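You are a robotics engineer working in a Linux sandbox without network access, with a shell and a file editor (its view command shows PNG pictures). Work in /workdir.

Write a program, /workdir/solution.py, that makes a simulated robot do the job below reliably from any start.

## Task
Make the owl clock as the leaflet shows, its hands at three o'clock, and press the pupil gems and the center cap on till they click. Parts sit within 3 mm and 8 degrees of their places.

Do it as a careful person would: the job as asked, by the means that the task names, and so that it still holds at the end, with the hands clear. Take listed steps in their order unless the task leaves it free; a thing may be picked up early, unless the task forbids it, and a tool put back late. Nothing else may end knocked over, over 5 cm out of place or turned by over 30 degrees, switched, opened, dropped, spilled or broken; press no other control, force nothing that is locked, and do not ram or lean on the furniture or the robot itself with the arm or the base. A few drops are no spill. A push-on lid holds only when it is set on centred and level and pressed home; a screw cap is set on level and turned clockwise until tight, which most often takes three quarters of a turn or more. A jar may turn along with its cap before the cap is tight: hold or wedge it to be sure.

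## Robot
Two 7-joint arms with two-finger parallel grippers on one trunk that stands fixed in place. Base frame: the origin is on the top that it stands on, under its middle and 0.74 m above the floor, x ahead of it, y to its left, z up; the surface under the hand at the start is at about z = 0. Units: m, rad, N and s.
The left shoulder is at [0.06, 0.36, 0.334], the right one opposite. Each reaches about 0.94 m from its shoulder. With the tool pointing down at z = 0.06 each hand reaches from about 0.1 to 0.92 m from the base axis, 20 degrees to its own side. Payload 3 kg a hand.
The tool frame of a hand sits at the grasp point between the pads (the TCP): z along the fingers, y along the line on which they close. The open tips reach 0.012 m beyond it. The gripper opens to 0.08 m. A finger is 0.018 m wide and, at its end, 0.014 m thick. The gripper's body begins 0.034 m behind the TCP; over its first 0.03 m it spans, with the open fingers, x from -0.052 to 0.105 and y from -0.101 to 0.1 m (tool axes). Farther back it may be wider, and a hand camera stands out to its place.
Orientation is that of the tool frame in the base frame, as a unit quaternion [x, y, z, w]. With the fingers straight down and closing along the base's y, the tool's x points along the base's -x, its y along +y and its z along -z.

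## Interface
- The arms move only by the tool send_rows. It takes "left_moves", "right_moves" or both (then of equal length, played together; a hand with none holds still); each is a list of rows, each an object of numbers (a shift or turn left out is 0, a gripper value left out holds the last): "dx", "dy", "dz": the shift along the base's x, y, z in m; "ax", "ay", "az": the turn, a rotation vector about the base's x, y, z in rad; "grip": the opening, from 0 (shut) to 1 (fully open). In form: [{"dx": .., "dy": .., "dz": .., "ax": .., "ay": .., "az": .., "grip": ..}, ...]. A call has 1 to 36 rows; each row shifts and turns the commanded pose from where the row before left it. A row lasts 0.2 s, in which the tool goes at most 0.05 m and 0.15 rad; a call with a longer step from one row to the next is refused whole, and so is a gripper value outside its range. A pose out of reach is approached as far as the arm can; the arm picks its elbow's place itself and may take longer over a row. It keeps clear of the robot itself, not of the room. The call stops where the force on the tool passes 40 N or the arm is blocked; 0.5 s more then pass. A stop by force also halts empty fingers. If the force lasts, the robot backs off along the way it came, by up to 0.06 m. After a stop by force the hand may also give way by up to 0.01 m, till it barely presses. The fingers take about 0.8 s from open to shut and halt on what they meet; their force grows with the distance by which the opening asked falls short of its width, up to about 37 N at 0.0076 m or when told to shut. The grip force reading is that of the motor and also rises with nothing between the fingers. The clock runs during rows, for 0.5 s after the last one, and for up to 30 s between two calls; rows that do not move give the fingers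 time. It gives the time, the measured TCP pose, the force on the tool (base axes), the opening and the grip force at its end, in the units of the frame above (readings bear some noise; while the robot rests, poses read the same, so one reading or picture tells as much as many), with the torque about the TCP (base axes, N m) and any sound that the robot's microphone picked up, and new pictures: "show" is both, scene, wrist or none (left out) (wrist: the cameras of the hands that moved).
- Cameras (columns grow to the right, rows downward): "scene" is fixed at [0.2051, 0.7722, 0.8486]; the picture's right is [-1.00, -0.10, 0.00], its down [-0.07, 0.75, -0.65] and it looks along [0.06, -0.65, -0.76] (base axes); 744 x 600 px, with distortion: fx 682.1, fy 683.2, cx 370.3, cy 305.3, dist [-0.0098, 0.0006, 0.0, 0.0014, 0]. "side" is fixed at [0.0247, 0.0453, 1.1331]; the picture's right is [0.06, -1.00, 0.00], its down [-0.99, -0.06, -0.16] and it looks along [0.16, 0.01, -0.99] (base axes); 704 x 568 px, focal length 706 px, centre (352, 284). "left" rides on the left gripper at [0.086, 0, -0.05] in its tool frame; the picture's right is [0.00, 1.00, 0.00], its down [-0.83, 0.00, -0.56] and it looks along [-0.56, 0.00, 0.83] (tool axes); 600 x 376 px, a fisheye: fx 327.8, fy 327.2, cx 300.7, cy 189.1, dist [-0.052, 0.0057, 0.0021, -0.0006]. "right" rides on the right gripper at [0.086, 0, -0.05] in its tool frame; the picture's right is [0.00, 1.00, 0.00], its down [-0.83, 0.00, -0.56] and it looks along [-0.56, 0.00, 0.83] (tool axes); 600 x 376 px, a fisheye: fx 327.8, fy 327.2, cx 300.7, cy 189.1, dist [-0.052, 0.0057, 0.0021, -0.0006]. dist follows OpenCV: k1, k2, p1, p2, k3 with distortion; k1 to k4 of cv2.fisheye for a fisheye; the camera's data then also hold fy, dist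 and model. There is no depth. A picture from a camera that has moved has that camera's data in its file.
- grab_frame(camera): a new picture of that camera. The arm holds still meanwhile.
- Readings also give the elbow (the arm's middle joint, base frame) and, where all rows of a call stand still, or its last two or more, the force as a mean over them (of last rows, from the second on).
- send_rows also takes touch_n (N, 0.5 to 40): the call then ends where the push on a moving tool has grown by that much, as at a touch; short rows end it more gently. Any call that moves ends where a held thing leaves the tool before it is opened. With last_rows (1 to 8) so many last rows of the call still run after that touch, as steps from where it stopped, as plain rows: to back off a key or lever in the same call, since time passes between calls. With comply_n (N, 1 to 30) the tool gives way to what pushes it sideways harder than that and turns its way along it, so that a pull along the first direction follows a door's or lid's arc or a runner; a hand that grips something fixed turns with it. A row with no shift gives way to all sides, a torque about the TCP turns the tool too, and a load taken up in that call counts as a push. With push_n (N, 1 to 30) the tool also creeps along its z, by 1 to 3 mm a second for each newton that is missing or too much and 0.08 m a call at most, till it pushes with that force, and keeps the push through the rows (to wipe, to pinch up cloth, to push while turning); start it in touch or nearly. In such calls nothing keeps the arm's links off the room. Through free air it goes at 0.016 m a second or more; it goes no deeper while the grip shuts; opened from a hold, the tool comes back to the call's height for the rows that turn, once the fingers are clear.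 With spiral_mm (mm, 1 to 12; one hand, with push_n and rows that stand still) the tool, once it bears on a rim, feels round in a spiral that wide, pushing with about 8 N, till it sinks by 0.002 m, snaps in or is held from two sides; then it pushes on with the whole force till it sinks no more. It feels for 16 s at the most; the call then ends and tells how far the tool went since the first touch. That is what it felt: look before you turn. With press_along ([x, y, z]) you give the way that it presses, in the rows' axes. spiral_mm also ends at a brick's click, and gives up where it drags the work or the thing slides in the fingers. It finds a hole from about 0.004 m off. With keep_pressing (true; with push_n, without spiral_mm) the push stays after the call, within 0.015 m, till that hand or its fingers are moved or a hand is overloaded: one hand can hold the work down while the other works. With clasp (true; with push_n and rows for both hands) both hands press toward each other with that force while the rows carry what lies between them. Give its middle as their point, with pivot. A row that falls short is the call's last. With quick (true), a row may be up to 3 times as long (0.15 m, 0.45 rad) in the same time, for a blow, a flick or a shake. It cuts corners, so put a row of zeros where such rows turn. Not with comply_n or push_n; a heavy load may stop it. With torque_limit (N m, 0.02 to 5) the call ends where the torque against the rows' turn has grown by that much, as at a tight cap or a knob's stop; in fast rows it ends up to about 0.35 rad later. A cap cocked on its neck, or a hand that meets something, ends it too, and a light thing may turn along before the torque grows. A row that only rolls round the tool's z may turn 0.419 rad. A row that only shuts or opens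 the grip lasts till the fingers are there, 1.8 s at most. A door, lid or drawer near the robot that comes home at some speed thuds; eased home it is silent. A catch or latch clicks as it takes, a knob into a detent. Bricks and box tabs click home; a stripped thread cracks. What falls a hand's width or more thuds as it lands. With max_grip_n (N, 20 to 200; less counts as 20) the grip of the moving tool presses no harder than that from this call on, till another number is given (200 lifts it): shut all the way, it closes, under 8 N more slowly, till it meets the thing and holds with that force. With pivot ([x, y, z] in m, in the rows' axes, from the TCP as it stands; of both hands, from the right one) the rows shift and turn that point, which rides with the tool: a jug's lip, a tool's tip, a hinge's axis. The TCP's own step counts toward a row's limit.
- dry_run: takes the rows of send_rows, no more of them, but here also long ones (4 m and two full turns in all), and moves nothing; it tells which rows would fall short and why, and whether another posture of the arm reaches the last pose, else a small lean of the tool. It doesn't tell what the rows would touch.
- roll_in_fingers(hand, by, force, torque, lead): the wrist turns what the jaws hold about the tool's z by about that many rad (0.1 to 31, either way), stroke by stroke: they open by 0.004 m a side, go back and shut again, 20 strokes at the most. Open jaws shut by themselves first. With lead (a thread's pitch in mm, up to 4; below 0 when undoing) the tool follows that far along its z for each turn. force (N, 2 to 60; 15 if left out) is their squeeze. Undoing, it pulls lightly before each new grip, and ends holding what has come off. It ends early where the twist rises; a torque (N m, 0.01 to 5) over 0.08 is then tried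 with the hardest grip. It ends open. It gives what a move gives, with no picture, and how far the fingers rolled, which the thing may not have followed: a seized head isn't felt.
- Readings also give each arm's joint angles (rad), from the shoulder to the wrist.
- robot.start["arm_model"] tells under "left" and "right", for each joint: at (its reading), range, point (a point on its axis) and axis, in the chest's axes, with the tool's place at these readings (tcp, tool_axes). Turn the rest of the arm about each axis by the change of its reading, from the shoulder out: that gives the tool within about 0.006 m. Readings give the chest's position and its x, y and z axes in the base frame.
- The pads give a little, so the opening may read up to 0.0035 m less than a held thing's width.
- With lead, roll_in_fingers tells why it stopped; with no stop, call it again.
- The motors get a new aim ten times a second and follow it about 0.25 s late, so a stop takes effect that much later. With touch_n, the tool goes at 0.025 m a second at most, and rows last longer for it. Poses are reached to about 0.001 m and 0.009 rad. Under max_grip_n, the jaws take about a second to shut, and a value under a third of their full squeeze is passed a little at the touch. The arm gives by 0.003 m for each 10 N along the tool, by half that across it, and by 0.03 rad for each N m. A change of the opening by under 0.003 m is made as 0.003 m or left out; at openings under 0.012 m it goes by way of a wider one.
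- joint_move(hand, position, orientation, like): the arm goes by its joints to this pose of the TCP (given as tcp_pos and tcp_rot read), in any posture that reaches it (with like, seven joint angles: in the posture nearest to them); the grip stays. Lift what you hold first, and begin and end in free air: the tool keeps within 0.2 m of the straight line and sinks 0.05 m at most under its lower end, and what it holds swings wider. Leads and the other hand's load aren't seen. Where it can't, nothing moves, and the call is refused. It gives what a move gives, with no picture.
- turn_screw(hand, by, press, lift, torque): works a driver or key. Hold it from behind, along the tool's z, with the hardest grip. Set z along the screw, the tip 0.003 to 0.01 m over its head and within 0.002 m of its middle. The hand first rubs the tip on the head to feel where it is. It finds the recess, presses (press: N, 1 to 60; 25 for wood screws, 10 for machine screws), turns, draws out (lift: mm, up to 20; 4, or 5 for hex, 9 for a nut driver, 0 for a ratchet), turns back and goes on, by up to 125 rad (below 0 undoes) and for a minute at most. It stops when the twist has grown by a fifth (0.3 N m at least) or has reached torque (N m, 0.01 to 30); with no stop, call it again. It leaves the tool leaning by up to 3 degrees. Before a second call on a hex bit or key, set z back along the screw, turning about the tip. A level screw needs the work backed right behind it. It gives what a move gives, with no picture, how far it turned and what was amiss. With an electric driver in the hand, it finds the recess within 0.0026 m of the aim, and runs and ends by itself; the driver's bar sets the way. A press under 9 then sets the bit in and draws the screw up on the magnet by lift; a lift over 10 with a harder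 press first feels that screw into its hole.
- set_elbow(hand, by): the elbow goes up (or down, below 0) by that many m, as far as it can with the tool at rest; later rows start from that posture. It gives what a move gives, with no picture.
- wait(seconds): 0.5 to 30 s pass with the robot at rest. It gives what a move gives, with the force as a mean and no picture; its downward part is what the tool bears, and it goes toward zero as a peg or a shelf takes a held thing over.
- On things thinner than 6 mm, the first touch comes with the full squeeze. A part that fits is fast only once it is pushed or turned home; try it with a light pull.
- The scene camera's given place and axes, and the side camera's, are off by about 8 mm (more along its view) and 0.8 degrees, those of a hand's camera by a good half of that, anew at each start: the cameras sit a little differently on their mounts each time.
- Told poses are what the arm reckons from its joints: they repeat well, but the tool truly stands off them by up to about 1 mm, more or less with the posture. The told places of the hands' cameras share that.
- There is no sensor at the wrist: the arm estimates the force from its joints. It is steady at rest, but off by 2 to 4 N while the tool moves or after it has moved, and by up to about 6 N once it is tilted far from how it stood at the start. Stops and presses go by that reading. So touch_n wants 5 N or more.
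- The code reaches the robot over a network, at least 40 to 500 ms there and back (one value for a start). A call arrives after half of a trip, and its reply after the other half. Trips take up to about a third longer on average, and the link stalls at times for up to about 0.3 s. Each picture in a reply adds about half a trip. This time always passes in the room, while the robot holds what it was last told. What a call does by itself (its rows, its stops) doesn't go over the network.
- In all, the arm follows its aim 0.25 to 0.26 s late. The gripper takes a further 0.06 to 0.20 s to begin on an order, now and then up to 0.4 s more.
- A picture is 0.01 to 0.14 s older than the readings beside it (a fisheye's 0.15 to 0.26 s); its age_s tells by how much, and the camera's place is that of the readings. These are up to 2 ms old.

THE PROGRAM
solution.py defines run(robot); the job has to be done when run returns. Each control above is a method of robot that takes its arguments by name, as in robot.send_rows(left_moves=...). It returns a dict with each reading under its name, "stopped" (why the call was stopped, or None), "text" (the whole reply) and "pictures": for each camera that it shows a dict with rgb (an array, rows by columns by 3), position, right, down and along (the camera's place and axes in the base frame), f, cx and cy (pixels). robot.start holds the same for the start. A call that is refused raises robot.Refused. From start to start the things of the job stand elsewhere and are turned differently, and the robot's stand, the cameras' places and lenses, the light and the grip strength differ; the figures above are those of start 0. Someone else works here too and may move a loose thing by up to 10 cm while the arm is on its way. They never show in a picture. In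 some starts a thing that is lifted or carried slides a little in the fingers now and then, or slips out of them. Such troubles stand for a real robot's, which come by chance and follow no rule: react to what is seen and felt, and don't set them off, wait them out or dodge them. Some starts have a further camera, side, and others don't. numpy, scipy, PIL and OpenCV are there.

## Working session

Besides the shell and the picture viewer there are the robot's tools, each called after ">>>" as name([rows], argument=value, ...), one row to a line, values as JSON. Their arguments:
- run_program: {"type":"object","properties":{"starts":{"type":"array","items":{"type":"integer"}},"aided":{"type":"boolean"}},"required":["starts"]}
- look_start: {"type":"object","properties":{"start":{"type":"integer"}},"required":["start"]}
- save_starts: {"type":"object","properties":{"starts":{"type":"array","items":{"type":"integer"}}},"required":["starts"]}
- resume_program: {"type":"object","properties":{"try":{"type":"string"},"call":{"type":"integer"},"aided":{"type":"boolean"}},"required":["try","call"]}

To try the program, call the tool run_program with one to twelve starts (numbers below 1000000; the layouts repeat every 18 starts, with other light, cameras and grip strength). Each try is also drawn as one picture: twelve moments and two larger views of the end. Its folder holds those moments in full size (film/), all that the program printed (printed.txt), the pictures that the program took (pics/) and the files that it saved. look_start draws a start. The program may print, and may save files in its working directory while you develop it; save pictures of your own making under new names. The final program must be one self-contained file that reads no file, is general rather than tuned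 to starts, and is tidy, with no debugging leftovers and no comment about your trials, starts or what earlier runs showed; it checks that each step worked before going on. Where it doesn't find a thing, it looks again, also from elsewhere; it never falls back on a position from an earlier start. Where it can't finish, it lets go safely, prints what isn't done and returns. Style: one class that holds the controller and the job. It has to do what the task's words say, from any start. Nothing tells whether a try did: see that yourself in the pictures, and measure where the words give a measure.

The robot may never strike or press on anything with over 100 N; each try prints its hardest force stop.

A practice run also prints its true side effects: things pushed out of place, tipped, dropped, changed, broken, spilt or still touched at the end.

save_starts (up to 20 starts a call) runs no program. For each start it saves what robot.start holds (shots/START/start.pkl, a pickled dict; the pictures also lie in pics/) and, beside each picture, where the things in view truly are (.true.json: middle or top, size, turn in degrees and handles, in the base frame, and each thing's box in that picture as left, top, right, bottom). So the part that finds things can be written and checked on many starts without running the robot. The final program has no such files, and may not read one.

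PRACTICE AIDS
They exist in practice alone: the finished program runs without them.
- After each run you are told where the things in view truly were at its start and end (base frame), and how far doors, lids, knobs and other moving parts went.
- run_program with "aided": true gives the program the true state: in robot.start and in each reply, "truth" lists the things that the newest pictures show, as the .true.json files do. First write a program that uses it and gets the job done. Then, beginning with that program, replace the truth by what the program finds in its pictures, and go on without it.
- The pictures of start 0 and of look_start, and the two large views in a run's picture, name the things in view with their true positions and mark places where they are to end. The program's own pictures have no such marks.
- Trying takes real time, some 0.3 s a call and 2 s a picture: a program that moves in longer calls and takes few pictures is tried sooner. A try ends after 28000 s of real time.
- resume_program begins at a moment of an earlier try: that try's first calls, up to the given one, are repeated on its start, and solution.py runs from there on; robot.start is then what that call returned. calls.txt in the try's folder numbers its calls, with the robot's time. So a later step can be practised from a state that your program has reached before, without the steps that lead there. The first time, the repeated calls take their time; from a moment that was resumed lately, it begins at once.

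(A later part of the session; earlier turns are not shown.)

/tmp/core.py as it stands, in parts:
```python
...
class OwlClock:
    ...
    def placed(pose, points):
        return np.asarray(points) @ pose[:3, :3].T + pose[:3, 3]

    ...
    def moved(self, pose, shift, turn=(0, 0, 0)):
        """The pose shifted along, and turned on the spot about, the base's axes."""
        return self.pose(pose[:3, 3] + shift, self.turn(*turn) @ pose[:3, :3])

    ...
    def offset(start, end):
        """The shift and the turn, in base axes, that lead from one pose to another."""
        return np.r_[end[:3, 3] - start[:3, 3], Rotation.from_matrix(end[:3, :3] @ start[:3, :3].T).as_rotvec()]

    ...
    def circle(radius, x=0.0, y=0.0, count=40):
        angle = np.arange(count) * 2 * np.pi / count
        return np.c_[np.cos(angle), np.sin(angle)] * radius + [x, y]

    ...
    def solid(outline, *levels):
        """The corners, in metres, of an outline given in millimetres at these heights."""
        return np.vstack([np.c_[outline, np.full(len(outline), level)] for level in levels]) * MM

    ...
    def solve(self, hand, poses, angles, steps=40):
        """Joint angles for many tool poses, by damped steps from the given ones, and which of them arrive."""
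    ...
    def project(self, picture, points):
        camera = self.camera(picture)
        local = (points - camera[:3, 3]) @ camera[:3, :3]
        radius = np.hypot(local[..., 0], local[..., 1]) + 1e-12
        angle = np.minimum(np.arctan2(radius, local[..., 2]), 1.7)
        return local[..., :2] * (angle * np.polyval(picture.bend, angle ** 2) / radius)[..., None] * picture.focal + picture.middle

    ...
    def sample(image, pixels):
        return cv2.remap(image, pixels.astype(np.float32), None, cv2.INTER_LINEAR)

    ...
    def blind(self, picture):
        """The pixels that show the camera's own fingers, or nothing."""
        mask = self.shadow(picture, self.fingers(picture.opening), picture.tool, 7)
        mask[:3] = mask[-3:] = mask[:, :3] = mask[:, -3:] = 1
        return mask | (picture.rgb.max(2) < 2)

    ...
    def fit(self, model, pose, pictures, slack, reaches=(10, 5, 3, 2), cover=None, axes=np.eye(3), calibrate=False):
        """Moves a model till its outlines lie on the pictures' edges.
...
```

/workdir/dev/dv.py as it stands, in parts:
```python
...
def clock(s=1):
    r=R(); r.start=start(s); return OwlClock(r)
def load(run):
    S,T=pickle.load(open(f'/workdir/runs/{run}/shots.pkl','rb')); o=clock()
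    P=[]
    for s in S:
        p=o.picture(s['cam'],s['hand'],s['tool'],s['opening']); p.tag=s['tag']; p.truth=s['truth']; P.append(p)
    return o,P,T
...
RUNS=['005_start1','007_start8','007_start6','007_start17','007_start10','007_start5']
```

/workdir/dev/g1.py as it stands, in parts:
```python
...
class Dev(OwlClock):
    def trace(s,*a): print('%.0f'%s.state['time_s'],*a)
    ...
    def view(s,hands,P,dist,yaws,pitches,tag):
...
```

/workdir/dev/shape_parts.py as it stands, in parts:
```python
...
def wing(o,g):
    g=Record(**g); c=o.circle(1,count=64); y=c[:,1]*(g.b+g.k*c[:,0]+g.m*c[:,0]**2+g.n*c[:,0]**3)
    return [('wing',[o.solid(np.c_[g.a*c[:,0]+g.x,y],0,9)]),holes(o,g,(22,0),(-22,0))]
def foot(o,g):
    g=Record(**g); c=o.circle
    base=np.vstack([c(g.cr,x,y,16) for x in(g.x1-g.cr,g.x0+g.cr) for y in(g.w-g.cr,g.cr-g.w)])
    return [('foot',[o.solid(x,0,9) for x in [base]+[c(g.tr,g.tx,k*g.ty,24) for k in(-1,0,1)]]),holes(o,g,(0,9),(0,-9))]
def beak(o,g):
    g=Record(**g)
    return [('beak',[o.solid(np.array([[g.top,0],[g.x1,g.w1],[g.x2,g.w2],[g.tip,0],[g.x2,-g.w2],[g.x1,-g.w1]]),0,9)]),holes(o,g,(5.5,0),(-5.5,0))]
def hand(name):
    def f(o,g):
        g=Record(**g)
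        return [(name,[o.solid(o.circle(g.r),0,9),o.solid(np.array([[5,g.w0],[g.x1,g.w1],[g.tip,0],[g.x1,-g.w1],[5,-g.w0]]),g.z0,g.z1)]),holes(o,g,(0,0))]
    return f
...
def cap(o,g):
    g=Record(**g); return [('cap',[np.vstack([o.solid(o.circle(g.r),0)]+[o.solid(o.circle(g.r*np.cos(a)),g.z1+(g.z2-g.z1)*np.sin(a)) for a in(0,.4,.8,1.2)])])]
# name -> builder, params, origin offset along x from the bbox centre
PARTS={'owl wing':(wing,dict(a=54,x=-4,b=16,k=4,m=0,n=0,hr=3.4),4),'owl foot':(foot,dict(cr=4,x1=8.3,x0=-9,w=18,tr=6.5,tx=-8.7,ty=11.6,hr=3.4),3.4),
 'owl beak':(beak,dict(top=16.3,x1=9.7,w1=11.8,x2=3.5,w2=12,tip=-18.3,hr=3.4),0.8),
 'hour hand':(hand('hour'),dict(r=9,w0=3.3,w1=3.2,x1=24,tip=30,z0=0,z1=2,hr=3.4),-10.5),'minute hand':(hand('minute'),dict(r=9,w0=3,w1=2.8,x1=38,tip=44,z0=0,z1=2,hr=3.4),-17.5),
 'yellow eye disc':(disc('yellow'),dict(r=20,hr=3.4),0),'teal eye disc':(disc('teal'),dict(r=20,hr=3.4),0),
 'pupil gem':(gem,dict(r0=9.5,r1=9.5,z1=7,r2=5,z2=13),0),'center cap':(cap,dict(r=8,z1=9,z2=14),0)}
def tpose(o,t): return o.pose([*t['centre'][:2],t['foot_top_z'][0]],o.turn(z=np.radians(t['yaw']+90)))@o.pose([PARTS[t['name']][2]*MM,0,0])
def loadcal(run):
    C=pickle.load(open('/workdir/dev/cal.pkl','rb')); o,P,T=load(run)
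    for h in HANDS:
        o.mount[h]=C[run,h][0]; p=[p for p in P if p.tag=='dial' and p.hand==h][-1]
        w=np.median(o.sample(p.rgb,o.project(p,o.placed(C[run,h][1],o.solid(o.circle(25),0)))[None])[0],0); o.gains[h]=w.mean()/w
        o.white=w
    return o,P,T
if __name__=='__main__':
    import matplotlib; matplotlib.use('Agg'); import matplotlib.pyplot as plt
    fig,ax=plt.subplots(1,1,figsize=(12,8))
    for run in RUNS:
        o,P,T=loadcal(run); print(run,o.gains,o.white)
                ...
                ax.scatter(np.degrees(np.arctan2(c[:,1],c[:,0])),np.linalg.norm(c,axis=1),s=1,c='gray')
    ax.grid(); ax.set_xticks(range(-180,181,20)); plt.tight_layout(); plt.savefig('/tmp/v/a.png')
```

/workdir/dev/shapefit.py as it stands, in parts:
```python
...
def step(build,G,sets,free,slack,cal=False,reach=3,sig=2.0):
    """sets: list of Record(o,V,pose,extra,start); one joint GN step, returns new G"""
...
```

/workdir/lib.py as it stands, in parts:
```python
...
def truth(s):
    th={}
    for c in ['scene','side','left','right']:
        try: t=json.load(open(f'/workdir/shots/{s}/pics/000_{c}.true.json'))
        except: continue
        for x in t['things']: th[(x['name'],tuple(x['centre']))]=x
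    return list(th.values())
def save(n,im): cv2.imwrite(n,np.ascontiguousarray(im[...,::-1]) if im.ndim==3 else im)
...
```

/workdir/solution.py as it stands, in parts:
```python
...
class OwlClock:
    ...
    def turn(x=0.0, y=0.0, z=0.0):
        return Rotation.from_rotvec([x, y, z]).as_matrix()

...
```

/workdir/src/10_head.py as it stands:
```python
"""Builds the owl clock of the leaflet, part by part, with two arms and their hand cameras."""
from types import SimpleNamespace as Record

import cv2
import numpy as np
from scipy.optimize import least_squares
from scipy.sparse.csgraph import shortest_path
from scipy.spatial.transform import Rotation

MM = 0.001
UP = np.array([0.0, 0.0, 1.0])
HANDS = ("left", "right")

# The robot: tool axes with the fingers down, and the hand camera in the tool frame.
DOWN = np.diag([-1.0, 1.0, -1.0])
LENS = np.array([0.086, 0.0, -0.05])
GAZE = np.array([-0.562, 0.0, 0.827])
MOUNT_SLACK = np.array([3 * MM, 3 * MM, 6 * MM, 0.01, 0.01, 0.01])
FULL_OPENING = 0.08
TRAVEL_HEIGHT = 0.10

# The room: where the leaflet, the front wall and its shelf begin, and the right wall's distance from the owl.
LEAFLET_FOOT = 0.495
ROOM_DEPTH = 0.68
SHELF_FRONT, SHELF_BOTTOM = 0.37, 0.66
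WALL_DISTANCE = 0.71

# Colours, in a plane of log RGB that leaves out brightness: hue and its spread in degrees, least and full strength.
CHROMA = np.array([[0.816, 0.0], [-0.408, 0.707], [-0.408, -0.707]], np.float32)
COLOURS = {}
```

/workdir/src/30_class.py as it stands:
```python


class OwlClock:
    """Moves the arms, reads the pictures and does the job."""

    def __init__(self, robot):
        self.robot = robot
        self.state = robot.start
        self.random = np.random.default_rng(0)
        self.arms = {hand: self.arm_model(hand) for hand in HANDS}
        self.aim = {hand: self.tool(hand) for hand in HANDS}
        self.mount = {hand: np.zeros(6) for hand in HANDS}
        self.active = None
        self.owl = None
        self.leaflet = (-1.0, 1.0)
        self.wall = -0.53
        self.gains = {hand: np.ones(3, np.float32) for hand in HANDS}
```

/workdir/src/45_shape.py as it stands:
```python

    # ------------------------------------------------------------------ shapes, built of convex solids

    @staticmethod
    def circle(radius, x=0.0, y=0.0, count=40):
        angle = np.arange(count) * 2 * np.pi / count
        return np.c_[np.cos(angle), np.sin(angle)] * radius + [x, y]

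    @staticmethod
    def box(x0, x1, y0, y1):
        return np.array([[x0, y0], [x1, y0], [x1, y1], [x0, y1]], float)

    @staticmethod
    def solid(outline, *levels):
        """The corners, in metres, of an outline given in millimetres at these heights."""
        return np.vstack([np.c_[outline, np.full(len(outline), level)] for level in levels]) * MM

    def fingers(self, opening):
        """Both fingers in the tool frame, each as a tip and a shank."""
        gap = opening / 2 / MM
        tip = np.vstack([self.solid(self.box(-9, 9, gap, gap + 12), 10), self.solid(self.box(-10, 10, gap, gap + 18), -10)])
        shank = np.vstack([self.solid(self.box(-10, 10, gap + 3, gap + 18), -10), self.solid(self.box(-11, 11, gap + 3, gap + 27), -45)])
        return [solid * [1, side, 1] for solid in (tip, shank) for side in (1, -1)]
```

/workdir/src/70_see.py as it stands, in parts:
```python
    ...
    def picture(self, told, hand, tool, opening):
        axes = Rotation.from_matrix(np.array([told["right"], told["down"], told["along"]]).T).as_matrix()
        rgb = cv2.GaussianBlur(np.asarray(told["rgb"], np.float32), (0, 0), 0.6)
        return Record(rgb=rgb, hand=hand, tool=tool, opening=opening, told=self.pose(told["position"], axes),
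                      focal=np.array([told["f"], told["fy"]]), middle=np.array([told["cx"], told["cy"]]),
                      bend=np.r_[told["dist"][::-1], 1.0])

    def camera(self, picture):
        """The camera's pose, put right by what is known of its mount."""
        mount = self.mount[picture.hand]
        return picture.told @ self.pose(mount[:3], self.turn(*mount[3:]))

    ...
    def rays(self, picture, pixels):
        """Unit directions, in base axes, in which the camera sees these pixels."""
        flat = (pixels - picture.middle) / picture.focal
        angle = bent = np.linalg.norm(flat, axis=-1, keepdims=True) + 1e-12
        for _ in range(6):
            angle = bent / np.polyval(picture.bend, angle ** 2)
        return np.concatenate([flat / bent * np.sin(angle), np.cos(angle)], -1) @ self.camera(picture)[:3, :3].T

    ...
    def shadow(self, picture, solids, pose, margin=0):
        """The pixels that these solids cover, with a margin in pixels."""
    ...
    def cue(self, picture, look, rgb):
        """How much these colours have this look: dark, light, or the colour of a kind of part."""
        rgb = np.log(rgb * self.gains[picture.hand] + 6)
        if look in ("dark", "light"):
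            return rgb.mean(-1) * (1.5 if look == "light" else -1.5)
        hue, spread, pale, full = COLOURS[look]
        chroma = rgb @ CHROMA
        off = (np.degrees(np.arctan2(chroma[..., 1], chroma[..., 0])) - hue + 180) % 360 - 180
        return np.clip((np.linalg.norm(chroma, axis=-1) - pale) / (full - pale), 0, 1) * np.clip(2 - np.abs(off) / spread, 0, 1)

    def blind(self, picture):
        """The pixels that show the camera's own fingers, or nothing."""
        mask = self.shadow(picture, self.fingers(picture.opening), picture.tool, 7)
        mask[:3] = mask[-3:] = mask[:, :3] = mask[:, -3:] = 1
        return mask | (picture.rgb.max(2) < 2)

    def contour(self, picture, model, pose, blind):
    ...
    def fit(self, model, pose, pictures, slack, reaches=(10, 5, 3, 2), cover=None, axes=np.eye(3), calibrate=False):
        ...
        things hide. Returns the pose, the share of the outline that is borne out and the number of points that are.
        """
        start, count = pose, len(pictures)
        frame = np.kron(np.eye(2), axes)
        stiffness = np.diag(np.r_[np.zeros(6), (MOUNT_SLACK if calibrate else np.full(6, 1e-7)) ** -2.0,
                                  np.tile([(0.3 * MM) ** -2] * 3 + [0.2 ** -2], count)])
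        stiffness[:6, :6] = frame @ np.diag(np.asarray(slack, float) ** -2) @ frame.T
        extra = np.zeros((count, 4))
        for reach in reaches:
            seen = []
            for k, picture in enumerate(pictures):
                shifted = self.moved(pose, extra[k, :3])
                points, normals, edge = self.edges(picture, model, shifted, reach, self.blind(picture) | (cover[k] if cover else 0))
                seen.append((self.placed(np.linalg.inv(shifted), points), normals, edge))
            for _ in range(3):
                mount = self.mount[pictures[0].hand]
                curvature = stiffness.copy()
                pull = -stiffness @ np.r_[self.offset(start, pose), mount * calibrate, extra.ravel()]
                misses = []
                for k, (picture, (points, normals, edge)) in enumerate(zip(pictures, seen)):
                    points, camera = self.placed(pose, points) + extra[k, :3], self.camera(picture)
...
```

```bash
cd /workdir/dev; python3 - <<'E'
t=open('shape_parts.py').read()
t=t.replace("""    import matplotlib; matplotlib.use('Agg'); import matplotlib.pyplot as plt
    fig,ax=plt.subplots(1,1,figsize=(12,8))
""","""    im=np.full((750,1200,3),255,np.uint8)
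    for a in range(-180,181,20): cv2.line(im,(int((a+180)*3.33),0),(int((a+180)*3.33),750),(220,220,220),1); cv2.putText(im,str(a),(int((a+180)*3.33),12),0,0.4,(0,0,0))
    for a in np.arange(0,1.9,.2): cv2.line(im,(0,int(745-a*400)),(1200,int(745-a*400)),(220,220,220),1); cv2.putText(im,'%.1f'%a,(0,int(745-a*400)),0,0.4,(0,0,0))
    class ax:
        def scatter(x,y,s,c):
            for i in range(len(x)): cv2.circle(im,(int((x[i]+180)*3.33),int(745-400*y[i])),s//4,dict(g=(0,160,0),gray=(120,120,120))[c] if isinstance(c,str) else (c[i]/c[i].max()*230).tolist(),-1)
""").replace("ax.grid(); ax.set_xticks(range(-180,181,20)); plt.tight_layout(); plt.savefig('/tmp/v/a.png')","save('/tmp/v/a.png',im)")
open('shape_parts.py','w').write(t)
E
python3 shape_parts.py 2>&1 | tail -12
```

```text
005_start1 {'left': array([0.88, 1.04, 1.1 ], dtype=float32), 'right': array([0.88, 1.04, 1.11], dtype=float32)} [202.79 171.93 161.43]
007_start8 {'left': array([0.97, 0.99, 1.03], dtype=float32), 'right': array([0.99, 0.99, 1.01], dtype=float32)} [254.45 254.59 249.51]
007_start6 {'left': array([0.89, 1.03, 1.1 ], dtype=float32), 'right': array([0.91, 1.04, 1.07], dtype=float32)} [177.37 154.3  149.99]
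007_start17 {'left': array([0.89, 1.05, 1.09], dtype=float32), 'right': array([0.9 , 1.03, 1.09], dtype=float32)} [190.78 165.34 156.68]
007_start10 {'left': array([0.91, 1.03, 1.07], dtype=float32), 'right': array([0.88, 1.04, 1.11], dtype=float32)} [202.89 171.46 161.65]
007_start5 {'left': array([0.9 , 1.02, 1.1 ], dtype=float32), 'right': array([0.91, 1.02, 1.09], dtype=float32)} [198.54 177.24 166.33]
```

View /tmp/v/a.png

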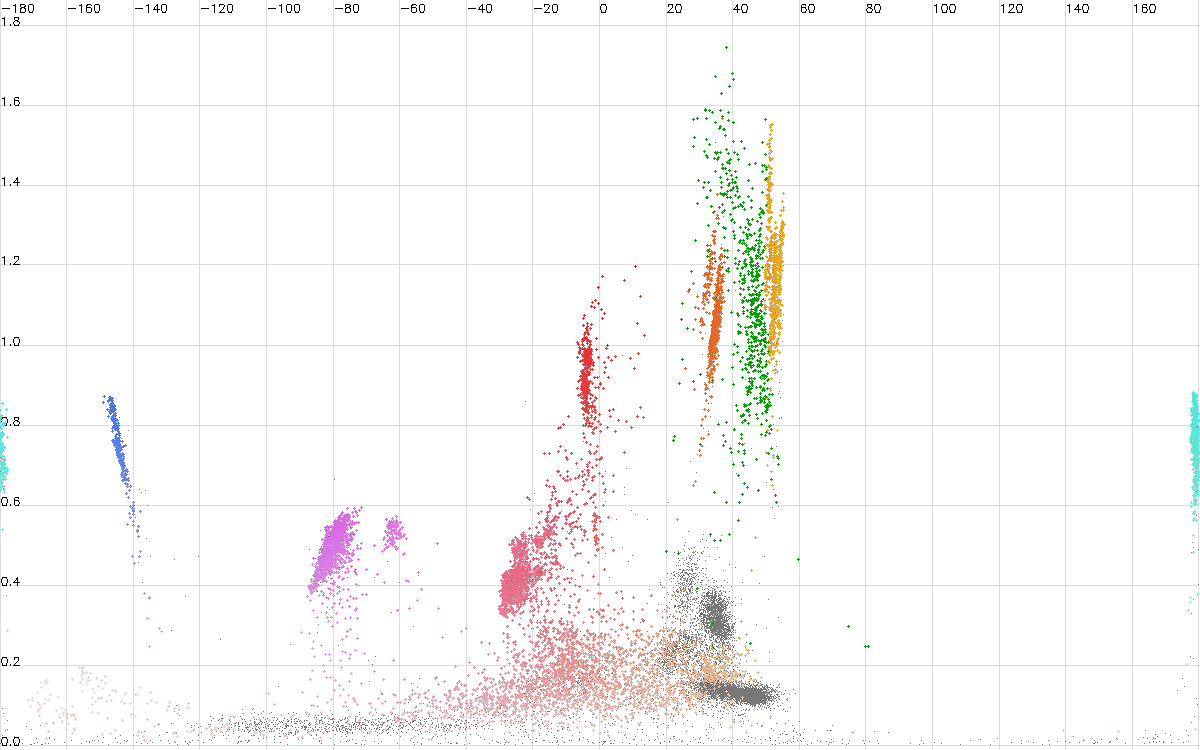

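```bash
cd /workdir/dev; python3 - <<'E'
p='../src/10_head.py'; t=open(p).read()
t=t.replace("COLOURS = {}","""COLOURS = {"purple": (-75, 22, 0.12, 0.35), "pink": (-22, 15, 0.12, 0.3), "orange": (33, 9, 0.55, 0.85),
           "yellow": (53, 9, 0.4, 0.8), "teal": (179, 18, 0.15, 0.4), "red": (-2, 10, 0.3, 0.55),
           "blue": (-141, 18, 0.12, 0.4), "gold": (42, 15, 0.5, 0.75)}""")
open(p,'w').write(t)
t=open('shape_parts.py').read()
for a,b in(("('wing',[","('purple',["),("('foot',[","('pink',["),("('beak',[","('orange',["),("hand('hour')","hand('red')"),("hand('minute')","hand('blue')"),("('cap',[","('gold',[")): t=t.replace(a,b)
t=t.replace("o.solid(o.circle(25),0)))[None])[0],0); o.gains[h]=w.mean()/w","o.solid(o.circle(125,count=100),-25)))[None])[0][lambda_],0)/[1.088,1.02,0.9]; o.gains[h]=w.mean()/w").replace("[lambda_]","[o.sample(1-o.blind(p),o.project(p,o.placed(C[run,h][1],o.solid(o.circle(125,count=100),-25)))[None])[0]>0]")
open('shape_parts.py','w').write(t)
E
cat > shape_parts2.py <<'E'
from shapefit import *; from shape_parts import *
D=[loadcal(r) for r in RUNS]; print([np.r_[o.gains['left'],o.gains['right']] for o,_,_ in D])
for name,(f,G,_) in PARTS.items():
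    sets=[]
    for o,P,T in D:
        for t in T:
            if t['name']!=name or t['tilt']>1: continue
            V=[p for p in P if p.tag==name and any(x['centre']==t['centre'] for x in p.truth) and np.linalg.norm(o.project(p,np.array(t['centre']))-[300,188])<60]
            if V:
                X=tpose(o,t); X[2,3]=0.009 if X[2,3]>0.005 else 0
                sets.append(Record(o=o,V=V,pose=o.fit(f(o,G),X,V,[.003,.003,.0003,.001,.001,.05]).pose,X=X))
    print(name,len(sets)); 
    import io,contextlib
    for it in range(5):
        with contextlib.redirect_stdout(io.StringIO()) if it<4 else contextlib.nullcontext(): G=step(f,G,sets,list(G),[.003,.003,.0002,.001,.001,.05],reach=3)
    print({k:round(float(v),2) for k,v in G.items()}); e=np.array([s.o.offset(s.X,s.pose) for s in sets])*1e3; print('  ',e.mean(0),e.std(0),np.array([s.f.support for s in sets]))
E
time python3 shape_parts2.py
```

```text
[array([0.88, 1.04, 1.12, 0.89, 1.03, 1.11]), array([0.89, 1.05, 1.08, 0.9 , 1.05, 1.08]), array([0.89, 1.04, 1.09, 0.9 , 1.04, 1.08]), array([0.88, 1.05, 1.1 , 0.89, 1.04, 1.1 ]), array([0.91, 1.03, 1.07, 0.88, 1.04, 1.11]), array([0.89, 1.03, 1.1 , 0.91, 1.03, 1.08])]
owl wing 10
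support 0.974 rms 0.283 maxstep 0.01 bias -0.01
{'a': 53.85, 'x': -4.0, 'b': 15.82, 'k': 4.67, 'm': -0.06, 'n': 0.16, 'hr': 3.42}
   [ 0.21 -0.12 -0.6  -0.4  -0.45 -0.52] [0.52 0.6  0.35 0.55 1.26 5.01] [0.96 1.   0.91 0.99 0.97 1.   0.99 0.99 0.99 0.93]
owl foot 11
support 0.955 rms 0.271 maxstep 0.02 bias 0.01
{'cr': 4.06, 'x1': 8.03, 'x0': -8.99, 'w': 18.01, 'tr': 6.32, 'tx': -8.93, 'ty': 11.77, 'hr': 3.25}
   [ 0.19  0.06 -0.09 -0.06 -0.03 -0.4 ] [0.54 0.63 0.33 0.27 0.33 5.1 ] [0.96 0.98 0.93 0.97 0.93 0.93 0.93 0.97 0.95 0.99 0.99]
owl beak 5
support 0.981 rms 0.263 maxstep 0.04 bias -0.00
{'top': 16.25, 'x1': 9.46, 'w1': 11.73, 'x2': 1.6, 'w2': 11.79, 'tip': -18.14, 'hr': 3.45}
   [-0.04  0.31 -0.12 -0.6   0.35  0.76] [0.67 0.45 0.25 0.59 0.55 3.63] [0.97 0.99 0.98 0.98 0.97]
hour hand 4
support 0.943 rms 0.226 maxstep 0.10 bias -0.07
{'r': 8.98, 'w0': 3.75, 'w1': 2.92, 'x1': 24.01, 'tip': 29.97, 'z0': -0.29, 'z1': 1.71, 'hr': 3.29}
   [-0.27 -0.17 -0.18 -0.06  0.    1.73] [0.65 0.11 0.22 0.09 0.09 2.3 ] [0.88 0.97 0.93 0.99]
minute hand 3
support 0.977 rms 0.250 maxstep 0.02 bias 0.41
{'r': 8.75, 'w0': 3.0, 'w1': 2.88, 'x1': 37.68, 'tip': 43.69, 'z0': 0.3, 'z1': 1.22, 'hr': 3.05}
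   [ 0.68 -0.24 -0.18  0.09  0.01 -2.1 ] [0.34 0.42 0.19 0.26 0.04 0.59] [0.97 0.96 0.98]
yellow eye disc 6
support 0.996 rms 0.195 maxstep 0.00 bias -0.01
{'r': 20.0, 'hr': 3.28}
   [ 0.1   0.25  0.12 -0.21 -0.03 -1.47] [ 0.58  0.57  0.41  0.21  0.58 13.65] [1.   1.   1.   0.98 1.   1.  ]
teal eye disc 6
support 0.966 rms 0.185 maxstep 0.00 bias 0.00
{'r': 20.03, 'hr': 3.33}
   [ 0.02  0.05 -0.04  0.18 -0.32  9.53] [ 0.39  0.55  0.45  0.38  0.64 17.32] [0.97 0.93 0.96 0.99 0.96 0.99]
pupil gem 12
support 0.928 rms 0.282 maxstep 0.01 bias -0.01
{'r0': 8.96, 'r1': 9.24, 'z1': 9.13, 'r2': 5.3, 'z2': 13.28}
   [  0.14   0.15  -0.23   0.04  -0.   -13.05] [ 0.46  0.62  0.32  0.11  0.11 23.46] [1.   0.98 0.98 0.93 0.97 1.   0.93 0.95 0.98 0.98 0.43 0.96]
center cap 6
support 0.851 rms 0.263 maxstep 0.02 bias -0.00
{'r': 7.76, 'z1': 8.95, 'z2': 16.32}
   [ 0.11  0.41 -0.03 -0.01 -0.04 -2.2 ] [ 0.65  0.6   0.22  0.04  0.05 10.99] [0.86 0.87 0.9  0.77 0.86 0.85]
real	0m46.667s
user	0m45.564s
sys	0m1.147s
```

```bash
cd /workdir; cat >> src/45_shape.py <<'E'

    def owl_shape(self):
        """The body as layers of (look, solids), about the dial's middle, with x toward the head."""
        circle, box, solid = self.circle, self.box, self.solid

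        def peg(x, y, height):
            return np.vstack([solid(circle(2.9, x, y, 16), PLATE, height - 1.5), solid(circle(1.4, x, y, 16), height)])

        ear = np.vstack([[[143, 38], [120, 71]], circle(3, 157.4, 68.7, 12)])
        branch = np.vstack([circle(6, x, y, 16) for x in (-84.9, -71) for y in (53.9, -53.9)])
        plate = [circle([95.4, 91.8], 10, 0, 72), [[60, 70], [143, 71.5], [143, -71.5], [60, -70]], ear, ear * [1, -1], branch]
        ticks = [solid(box(45.1, 49.9, -half, half), 0) @ self.turn(z=hour * np.pi / 6)
                 for hour, half in enumerate([1.25, 0.75, 0.75] * 4)]
        pegs = [peg(78, 0, 8.3), peg(67, 0, 8.3)] + [
            peg(x, side * y, height) for side in (1, -1)
            for x, y, height in ((109.1, 34, 17.3), (35.9, 74.7, 8.3), (-8.1, 76.2, 8.3), (-73.2, 39, 8.3), (-73.2, 21, 8.3))]
        return [("dark", [solid(outline, PLATE - 9, PLATE) for outline in plate]), ("light", [solid(circle(52.1, count=72), 0)]),
                ("dark", ticks), ("light", pegs), ("dark", [solid(circle(5.9), 0, 0.8), peg(0, 0, 28)])]

    def part_shapes(self):
        """The kinds of part, each about the middle of its holes at its underside, as it lies on the owl.

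        A grip is a pair of opposite places on the part's side, in millimetres.
        """
        circle, solid = self.circle, self.solid

        def kind(look, solids, holes, grips, face=None, round=False, wall=9):
            model = [(look, face or solids)] + [("dark", [solid(circle(3.35, *at, 24), 9) for at in holes])] * bool(holes)
            return Record(look=look, solids=solids, model=model, grips=np.array(grips) * MM, round=round, wall=wall * MM)

        def across(radius):
            return [(place, -place) for place in circle(radius, count=24)[:12]]

        def clock_hand(look, root, tip):
            blade = [[5, root], [tip - 6, 3], [tip, 0], [tip - 6, -3], [5, -root]]
            return kind(look, [solid(circle(9), 0, 9), solid(blade, 0, 1.6)], [(0, 0)], across(9)[3:10])

        def eye(look):
            return kind(look, [solid(circle(26), 0, 9)], [(0, 0)], across(26), [solid(circle(20), 9)], round=True)

        cos, sin = circle(1, count=64).T
        wing = np.c_[53.85 * cos - 4, sin * (15.8 + 4.7 * cos)]
        foot = [np.vstack([circle(4, x, y, 16) for x in (4, -5) for y in (14, -14)])] + [circle(6.3, -8.9, y, 24) for y in (-11.8, 0, 11.8)]
        beak = [[16.25, 0], [9.5, 11.75], [1.6, 11.75], [-18.15, 0], [1.6, -11.75], [9.5, -11.75]]
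        gem = np.vstack([solid(circle(9.1), 0, 9), solid(circle(5.3), 13)])
        cap = np.vstack([solid(circle(radius), level) for radius, level in ((7.8, 0), (7.8, 10), (7, 12.3), (5, 13.8), (2, 14.5))])
        return {
            "wing": kind("purple", [solid(wing, 0, 9)], [(22, 0), (-22, 0)], [((8, 16.45), (8, -16.45))]),
            "foot": kind("pink", [solid(outline, 0, 9) for outline in foot], [(0, 9), (0, -9)],
                         [((8, 0), (-15.2, 0)), ((-3, 18), (-3, -18))]),
            "beak": kind("orange", [solid(beak, 0, 9)], [(5.5, 0), (-5.5, 0)],
                         [((5.5, 11.75), (5.5, -11.75)), ((9.5, 11.75), (-3, -9)), ((9.5, -11.75), (-3, 9))]),
            "yellow eye": eye("yellow"), "teal eye": eye("teal"),
            "gem": kind("dark", [gem], [], across(9.2), round=True),
            "hour hand": clock_hand("red", 3.7, 30), "minute hand": clock_hand("blue", 3.2, 44),
            "cap": kind("gold", [cap], [], across(8), round=True, wall=10),
        }
E
python3 - <<'E'
p='/workdir/src/10_head.py'; t=open(p).read()
t+='''
# The leaflet's steps, in order: the part, its place on the owl in mm (from the dial's middle, x toward the head,
# y to the left, z up), its turn in degrees, and whether it is pressed till it clicks.
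PLATE = -0.4
STEPS = (
    ("wing", (13.9, 75.45, PLATE), -2, False), ("wing", (13.9, -75.45, PLATE), 2, False),
    ("foot", (-73.2, 30, PLATE), 0, False), ("foot", (-73.2, -30, PLATE), 0, False),
    ("beak", (72.5, 0, PLATE), 0, False),
    ("yellow eye", (109.1, 34, PLATE), 0, False), ("teal eye", (109.1, -34, PLATE), 0, False),
    ("gem", (109.1, 34, PLATE + 9), 0, True), ("gem", (109.1, -34, PLATE + 9), 0, True),
    ("hour hand", (0, 0, 0.8), -90, False), ("minute hand", (0, 0, 9.8), 0, False),
    ("cap", (0, 0, 18.8), 0, True),
)
'''
open(p,'w').write(t)
p='/workdir/src/30_class.py'; t=open(p).read()
t+="        self.body = self.owl_shape()\n        self.kinds = self.part_shapes()\n"
open(p,'w').write(t)
import sys; sys.path.insert(0,'/workdir')
from lib import *
for s in range(18):
    T=truth(s); b=[t for t in T if 'body' in t['name']][0]['centre']
    print(s,'y%.2f'%b[1],[(t['name'][-11:],*t['centre'][:2],int(t['yaw']),t['tilt']) for t in T if t['tilt']>1 and 'leaf' not in t['name']])
E
```

```text
0 y0.08 [('owl wing', 0.368, 0.422, 105, 18)]
1 y-0.02 [('hour hand', 0.153, -0.195, 85, 90)]
2 y-0.02 [('owl foot', 0.159, 0.094, 19, 22)]
3 y-0.02 []
4 y-0.02 [('owl foot', 0.162, -0.124, -169, 27), ('owl wing', 0.374, -0.35, 171, 10)]
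5 y0.08 [('minute hand', 0.153, -0.135, 50, 17)]
6 y-0.02 [('owl foot', 0.247, 0.315, -162, 30)]
7 y-0.02 [('owl wing', 0.379, 0.315, 158, 10), ('hour hand', 0.154, -0.147, 64, 19)]
8 y-0.02 [('owl wing', 0.297, 0.316, -12, 9), ('hour hand', 0.152, -0.177, 71, 17), ('minute hand', 0.163, -0.245, -153, 43)]
9 y0.08 []
10 y-0.02 []
11 y-0.02 []
12 y0.18 []
13 y-0.02 [('owl wing', 0.405, 0.322, 169, 8), ('hour hand', 0.15, -0.074, 98, 15)]
14 y0.08 [('owl foot', 0.157, 0.069, 102, 25), ('owl wing', 0.311, -0.249, 151, 11), ('owl foot', 0.156, 0.206, -77, 24)]
15 y0.08 []
16 y-0.07 []
17 y0.08 [('owl wing', 0.359, 0.411, 13, 10), ('minute hand', 0.279, -0.269, 170, 90)]
```

```bash
cd /workdir; python3 - <<'E'
p='src/70_see.py'; t=open(p).read()
t=t.replace("""        return Record(rgb=rgb, hand=hand,""","""        rim = (rgb.max(2) < 2).astype(np.uint8)
        rim[:3] = rim[-3:] = rim[:, :3] = rim[:, -3:] = 1
        return Record(rgb=rgb, rim=rim, hand=hand,""")
t=t.replace("""        mask = self.shadow(picture, self.fingers(picture.opening), picture.tool, 7)
        mask[:3] = mask[-3:] = mask[:, :3] = mask[:, -3:] = 1
        return mask | (picture.rgb.max(2) < 2)
""","""        return self.shadow(picture, self.fingers(picture.opening), picture.tool, 4) | picture.rim
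""")
t=t.replace("dark, light, or the colour","dark, light, paler than wood, or the colour")
t=t.replace("""        hue, spread, pale, full = COLOURS[look]
        chroma = rgb @ CHROMA
""","""        chroma = rgb @ CHROMA
        if look == "pale":
            return -3.5 * np.clip(chroma[..., 0], 0.1, 0.5)
        hue, spread, least, full = COLOURS[look]
""").replace("(np.linalg.norm(chroma, axis=-1) - pale) / (full - pale)","(np.linalg.norm(chroma, axis=-1) - least) / (full - least)")
t=t.replace("""        for reach in reaches:
            seen = []""","""        hidden = [self.blind(picture) | (cover[k] if cover else 0) for k, picture in enumerate(pictures)]
        for reach in reaches:
            seen = []""").replace("reach, self.blind(picture) | (cover[k] if cover else 0))","reach, hidden[k])")
open(p,'w').write(t)
p='src/45_shape.py'; t=open(p).read()
t=t.replace("""            return Record(look=look, solids=solids, model=model, grips""","""            cloud = np.vstack([np.linspace(corners, np.roll(corners, 1, 0), 1 + 60 // len(corners), False).reshape(-1, 3)
                               for corners in face or solids])
            plan = self.plan_view(face or solids, np.eye(4), MM, (-0.06, -0.06), (120, 120))
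            middle = np.r_[(np.argwhere(plan).mean(0) - 60) * MM, cloud[:, 2].mean()]
            return Record(look=look, solids=solids, model=model, cloud=cloud, middle=middle, area=plan.sum() * MM ** 2,
                          grips""")
t=t.replace("""    def fingers(self""",'''    def plan_view(self, solids, pose, cell, corner, shape):
        """The cells of a grid (rows along x, columns along y) that these solids cover."""
        mask = np.zeros(shape, np.uint8)
        for solid in solids:
            cells = (self.placed(pose, solid)[:, 1::-1] - corner[::-1]) / cell
            cv2.fillConvexPoly(mask, cv2.convexHull(np.round(8 * cells).astype(np.int32)), 1, shift=3)
        return mask

    def fingers(self''')
open(p,'w').write(t)
p='src/10_head.py'; t=open(p).read()
t=t.replace("WALL_DISTANCE = 0.71\n","""WALL_DISTANCE = 0.71
LEAFLET_WIDTH, LEAFLET_SLOPE = 0.42, 1.37
BOARD_TOP, DIAL_TOP = 0.009, 0.034
BOARD_COLOUR = np.array([1.088, 1.02, 0.9], np.float32)

# How far a thing's pose may be off, along and about x, y and z: if it lies flat, and if it may lie any way.
FLAT = np.array([5 * MM, 5 * MM, 0.7 * MM, 0.003, 0.003, 0.2])
ANY_WAY = np.array([5 * MM, 5 * MM, 5 * MM, 0.2, 0.2, 0.2])
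""")
open(p,'w').write(t)
p='src/30_class.py'; t=open(p).read()
t+="        self.board = None\n        self.parts = []\n        self.held = None\n"
open(p,'w').write(t)
E
cat > src/75_find.py <<'E'

    # ------------------------------------------------------------------ finding things

    def spread_over(self, pictures, look, points):
        """The pictures' mean cue at a grid of points; where none shows a point, the mean of all."""
        total, count = np.zeros((2, *points.shape[:2]), np.float32)
        for picture in pictures:
            pixels = self.project(picture, points)
            shown = self.sample(1 - self.blind(picture), pixels)
            total += shown * self.cue(picture, look, self.sample(picture.rgb, pixels))
            count += shown
        return np.where(count > 0, total / np.maximum(count, 1), total.sum() / max(count.sum(), 1))

    def spot(self, model, level, pictures, headings):
        """Where a large flat thing is, roughly, by matching its plan with the pictures."""
        cell, corner = 3 * MM, np.array([-0.05, -0.6])
        grid = np.dstack([*(np.mgrid[:250, :430] * cell + corner[:, None, None]), np.full((250, 430), level)])
        seen, best = self.spread_over(pictures, model[0][0], grid), []
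        for heading in headings:
            pose = self.pose(axes=self.turn(z=heading))
            extent = self.placed(pose, np.vstack(model[0][1]))[:, :2]
            low, shape = extent.min(0) - 0.015, (np.ptp(extent, axis=0) / cell + 10).astype(int)
            plan = sum(sign * self.plan_view(solids, pose, cell, low, shape).astype(np.float32)
                       for sign, (_, solids) in zip((1, -1), model))
            _, match, _, at = cv2.minMaxLoc(cv2.matchTemplate(seen, plan, cv2.TM_CCOEFF_NORMED))
            best.append((match, self.moved(pose, [*(corner + cell * np.array(at[::-1]) - low), level])))
        return max(best, key=lambda option: option[0])[1]

    def cover(self, picture, height, but=None):
        """The pixels in which things that stand higher than `height` may hide something."""
        mask = np.zeros_like(picture.rim)
        for part in self.parts:
            pose = picture.tool @ part.grasp if part is self.held else part.pose
            if part is not but and pose[2, 3] + 8 * MM > height:
                mask |= self.shadow(picture, part.kind.solids, pose, 3)
        if self.owl is not None and self.owl[2, 3] - 5 * MM > height:
            mask |= self.shadow(picture, self.body[0][1], self.owl, 3)
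        return mask

    def fit_owl(self, pictures, pose, reaches=(10, 5, 3, 2), calibrate=False):
        """Measures the owl's pose anew; false if the pictures don't show it there."""
        cover = [self.cover(picture, DIAL_TOP) for picture in pictures]
        fit = self.fit(self.body, pose, pictures, FLAT * [1, 1, 2, 1, 1, 1], reaches, cover, calibrate=calibrate)
        if fit.support > 0.55 and fit.points > 80:
            self.owl = fit.pose
        return self.owl is fit.pose

    def spot_owl(self, picture):
        pose = self.spot(self.body, DIAL_TOP, [picture], np.radians(np.arange(-180, 180, 10)))
        return self.fit_owl([picture], pose, (14, 8, 5, 3, 2))

    def spot_board(self, pictures):
        """Measures the board and the leaflet's ends, and takes the board's colour to balance the cameras."""
        slab = [self.solid(np.linspace(*[np.roll(self.box(-160, 160, -330, 330), k, 0) for k in (0, 1)], 2).reshape(-1, 2), 0)]
        model = [("pale", slab)]
        pose = self.spot(model, BOARD_TOP, pictures, [0.0])
        cover = [self.cover(picture, 0) for picture in pictures]
        self.board = Record(solids=slab, pose=self.fit(model, pose, pictures, FLAT * [1, 1, 0.1, 1, 1, 0.1], cover=cover).pose)
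        self.wall = self.board.pose[1, 3] - WALL_DISTANCE
        y, z = np.meshgrid(np.arange(-0.7, 0.8, 0.005), [0.02, 0.035, 0.05, 0.065])
        pale = self.spread_over(pictures, "pale", np.dstack([LEAFLET_FOOT + 0.008 + z / LEAFLET_SLOPE, y, z])).mean(0)
        run = np.convolve(pale - pale.mean(), np.ones(round(LEAFLET_WIDTH / 0.005)), "same")
        middle = y[0, np.where(np.abs(y[0] - self.board.pose[1, 3]) < 0.15, run, -np.inf).argmax()]
        self.leaflet = middle + np.array([-1, 1]) * (LEAFLET_WIDTH / 2 + 0.01)

    def balance(self, picture):
        """Sets a camera's colour gains so that the board round the owl has its usual colour."""
        pixels = self.project(picture, self.placed(self.board.pose, self.solid(self.circle(125, count=200), 0)))[None]
        shown = self.sample(1 - (self.blind(picture) | self.cover(picture, 0)), pixels) > 0
        if shown.sum() > 20:
            white = np.median(self.sample(picture.rgb, pixels)[shown], 0) / BOARD_COLOUR
            self.gains[picture.hand] = white.mean() / white

    def blobs(self, picture, kind, but=None):
        """Patches of a kind's colour and about its size that no other known thing accounts for."""
        cue = self.cue(picture, kind.look, picture.rgb)
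        if kind.look == "dark":
            cue -= cv2.morphologyEx(cue, cv2.MORPH_OPEN, np.ones((75, 75))) + 0.6
        known = self.blind(picture) | self.cover(picture, 0 if kind.look == "dark" else DIAL_TOP, but)
        known |= self.shadow(picture, self.body[-1][1], self.owl, 3)
        for part in self.parts:
            if part is not but and part is not self.held:
                known |= self.shadow(picture, part.kind.solids, part.pose, 2)
        count, labels, stats, middles = cv2.connectedComponentsWithStats((cue > 0.5).astype(np.uint8) & ~known)
        lens, found = self.camera(picture)[:3, 3], []
        for label, ray in zip(range(1, count), self.rays(picture, middles[1:])):
            reach = (lens[2] - 0.012) / max(-ray[2], 1e-3)
            place, size = lens + reach * ray, stats[label, 4] * (reach / picture.focal[0]) ** 2 / kind.area
            if 0.35 < size < 2.2 and reach < 0.7 and -0.1 < place[0] < LEAFLET_FOOT + 0.01 and place[1] > self.wall:
                found.append(Record(picture=picture, mask=(labels == label).astype(np.uint8), lens=lens, ray=ray, place=place))
        return found

    def level(self, place):
        """The height of the table or the board at a place."""
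        local = self.placed(np.linalg.inv(self.board.pose), place)
        return BOARD_TOP if (np.abs(local[:2]) < self.board.solids[0].max(0)[:2]).all() else 0.0

    def recognise(self, kind, blobs, but=None):
        """The pose that best explains these blobs of one part: lying flat, unless it clearly lies otherwise."""
        across = [np.eye(3) - np.outer(blob.ray, blob.ray) for blob in blobs]
        middle = np.linalg.solve(sum(across) + 0.01 * np.outer(UP, UP), sum(a @ b.lens for a, b in zip(across, blobs)) + 0.01 * 0.012 * UP)
        leans = [(0, 0)] + [(0.4, 0), (-0.4, 0), (0, 0.4), (0, -0.4), (0.9, 0), (-0.9, 0), (1.57, 0), (-1.57, 0)] * (len(blobs) > 1)
        headings = np.radians(np.arange(0, 180 if kind.round else 360, 12))
        turns = np.array([self.turn(z=heading) @ self.turn(*lean) for lean in leans for heading in headings])
        misfit = np.zeros(len(turns))
        for blob in blobs:
            pixels = self.project(blob.picture, middle + (kind.cloud - kind.middle) @ turns.transpose(0, 2, 1)).astype(np.float32)
            outline = max(cv2.findContours(blob.mask, cv2.RETR_EXTERNAL, cv2.CHAIN_APPROX_NONE)[0], key=len)[:, 0]
            outline = outline[::len(outline) // 40 + 1].astype(np.float32)
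            misfit += self.sample(cv2.distanceTransform(1 - blob.mask, cv2.DIST_L2, 3), pixels).mean(1)
            misfit += np.sqrt(((pixels[:, :, None] - outline) ** 2).sum(3).min(1)).mean(1)
        pictures = [blob.picture for blob in blobs]
        cover = [self.cover(picture, middle[2] - 2 * MM, but) for picture in pictures]

        def best(order, tries, flat):
            fits, tried = [], []
            for turn in turns[order]:
                if len(fits) < tries and all(np.trace(turn.T @ other) < 2.7 for other in tried):
                    tried.append(turn)
                    pose = self.pose(middle - turn @ kind.middle, turn)
                    pose[2, 3] = self.level(middle) if flat else pose[2, 3]
                    fits.append(self.fit(kind.model, pose, pictures, FLAT if flat else ANY_WAY, (8, 5, 3, 2), cover))
                    fits[-1].flat = flat
            return max(fits, key=lambda fit: fit.support)

        flat = best(np.argsort(misfit[:len(headings)]), 1 if kind.round else 3, True)
        if len(blobs) == 1 or flat.support > 0.93:
            return flat
        free = best(np.argsort(misfit), 4, False)
        return free if free.support > flat.support + (0.15 if kind.round else 0.06) else flat

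    def shows(self, picture, part):
        """How much of a part's colour is where it is believed to be, or None if that place isn't well in view."""
        clear = self.shadow(picture, part.kind.model[0][1], part.pose)
        whole = clear.sum()
        clear &= ~(self.blind(picture) | self.cover(picture, part.pose[2, 3] + 4 * MM, part))
        if clear.sum() < max(0.7 * whole, 150):
            return None
        cue = self.cue(picture, part.kind.look, picture.rgb[clear > 0])
        if part.kind.look == "dark":
            around = self.shadow(picture, part.kind.solids, part.pose, 12) > clear
            cue -= np.percentile(self.cue(picture, "dark", picture.rgb[around]), 20) + 0.4
        return (cue > 0.4).mean()

    def notice(self, picture):
        """Forgets loose parts that have left their place, and takes in missing ones that the picture shows."""
        for part in [part for part in self.parts if not part.fitted and part is not self.held]:
            if (self.shows(picture, part) or 0) < 0.15 and self.shows(picture, part) is not None:
                self.parts = [other for other in self.parts if other is not part]
        for name, kind in self.kinds.items():
            if self.missing(name):
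                fits = [self.recognise(kind, [blob]) for blob in self.blobs(picture, kind)[:6]]
                for fit in sorted(fits, key=lambda fit: -fit.support)[:self.missing(name)]:
                    if fit.support > 0.4:
                        self.parts.append(Record(name=name, kind=kind, pose=fit.pose, flat=True, fitted=False, support=fit.support))

    def missing(self, name):
        return sum(step[0] == name for step in STEPS) - sum(part.name == name for part in self.parts)
E
cat > dev/t_find.py <<'E'
from shape_parts import *
import time
NM={'wing':'owl wing','foot':'owl foot','beak':'owl beak','yellow eye':'yellow eye disc','teal eye':'teal eye disc','gem':'pupil gem','hour hand':'hour hand','minute hand':'minute hand','cap':'center cap'}
for run in RUNS:
    o,P,T=load(run); t0=time.time(); S=[p for p in P if p.tag=='survey']; L=[p for p in S if p.hand=='left']
    ok=[o.spot_owl(p) for p in L[::-1]]; o.spot_board(L)
    b=[t for t in T if 'body' in t['name']][0]['centre']; lf=[t for t in T if 'leaflet' in t['name']][0]['centre']
    print(run,ok,(o.owl[:3,3]-b)*1e3,'board',(o.board.pose[:3,3]-b)*1e3,'leaflet %.0f'%((o.leaflet.mean()-lf[1])*1e3),'%.1fs'%(time.time()-t0))
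    C=pickle.load(open('cal.pkl','rb'))
    for h in HANDS: o.mount[h]=C[run,h][0]; o.balance([p for p in S if p.hand==h][0])
    o.spot_owl(L[0]); o.spot_board(L); print('   board',(o.board.pose[:3,3]-b)*1e3,o.gains['left'],o.gains['right'])
    t0=time.time()
    for p in S:
        if p.hand=='right': o.spot_owl(p)
        n=list(o.parts); o.notice(p); gone=[q.name for q in n if not any(q is r for r in o.parts)]
        if gone: print('   gone',gone)
    s=''
    for q in o.parts:
        t=min([t for t in T if t['name']==NM[q.name]],key=lambda t:np.linalg.norm(t['centre']-q.pose[:3,3])); e=o.offset(tpose(o,t),q.pose)
        if np.linalg.norm(e[:2])>0.003 or (abs(e[5])>0.1 and not q.kind.round) or q.support<0.7: s+=' | %s t%d %.0fmm %.0fdeg s%.2f'%(q.name,t['tilt'],np.linalg.norm(e[:2])*1e3,np.degrees(e[5]),q.support)
    print('  ',len(o.parts),[n for n in o.kinds if o.missing(n)],'%.1fs'%(time.time()-t0),s)
E
cd dev; python3 t_find.py
```

```text
005_start1 [True, True, True] [-35.24   1.41   2.26] board [ -1.08   0.3  -26.94] leaflet 10 0.7s
   board [ -0.06   0.93 -27.01] [0.89 1.03 1.1 ] [0.88 1.03 1.12]
   11 ['hour hand'] 1.7s  | wing t0 6mm -179deg s0.68
007_start8 [True, False, False] [-33.88   0.21   7.86] board [ -1.74   2.71 -26.98] leaflet 10 0.6s
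   board [  1.05   0.28 -26.99] [0.91 1.02 1.08] [0.91 1.05 1.06]
   12 [] 1.6s  | wing t9 4mm -1deg s0.72 | hour hand t17 4mm -8deg s0.88 | minute hand t43 5mm -13deg s0.68
007_start6 [True, True, True] [-34.44  -6.16  -6.04] board [ -0.71  -5.78 -27.02] leaflet 5 0.8s
   board [  0.17  -0.27 -27.01] [0.89 1.04 1.09] [0.91 1.03 1.09]
   12 [] 2.1s  | foot t30 8mm -8deg s0.63
007_start17 [True, False, True] [-38.45  -4.45  -1.56] board [ -1.47  -0.98 -26.96] leaflet 5 0.9s
   board [ -0.21   0.2  -27.01] [0.89 1.04 1.09] [0.9  1.03 1.09]
   12 [] 2.4s  | wing t10 4mm 6deg s0.71 | minute hand t90 27mm 99deg s0.51
007_start10 [True, True, True] [-38.45  -0.65  -1.11] board [ -3.46   0.21 -26.98] leaflet 10 0.9s
   board [ -0.31  -0.27 -27.02] [0.92 1.02 1.07] [0.89 1.03 1.11]
   12 [] 2.4s  | hour hand t0 0mm -6deg s1.00
007_start5 [False, True, True] [-36.55  -0.35   2.76] board [ -1.42  -1.1  -26.94] leaflet 1 0.9s
   board [ -1.65   0.04 -27.  ] [0.9  1.03 1.1 ] [0.9  1.03 1.1 ]
   12 [] 2.3s  | minute hand t17 8mm -12deg s0.88 | wing t0 4mm 0deg s0.96
```

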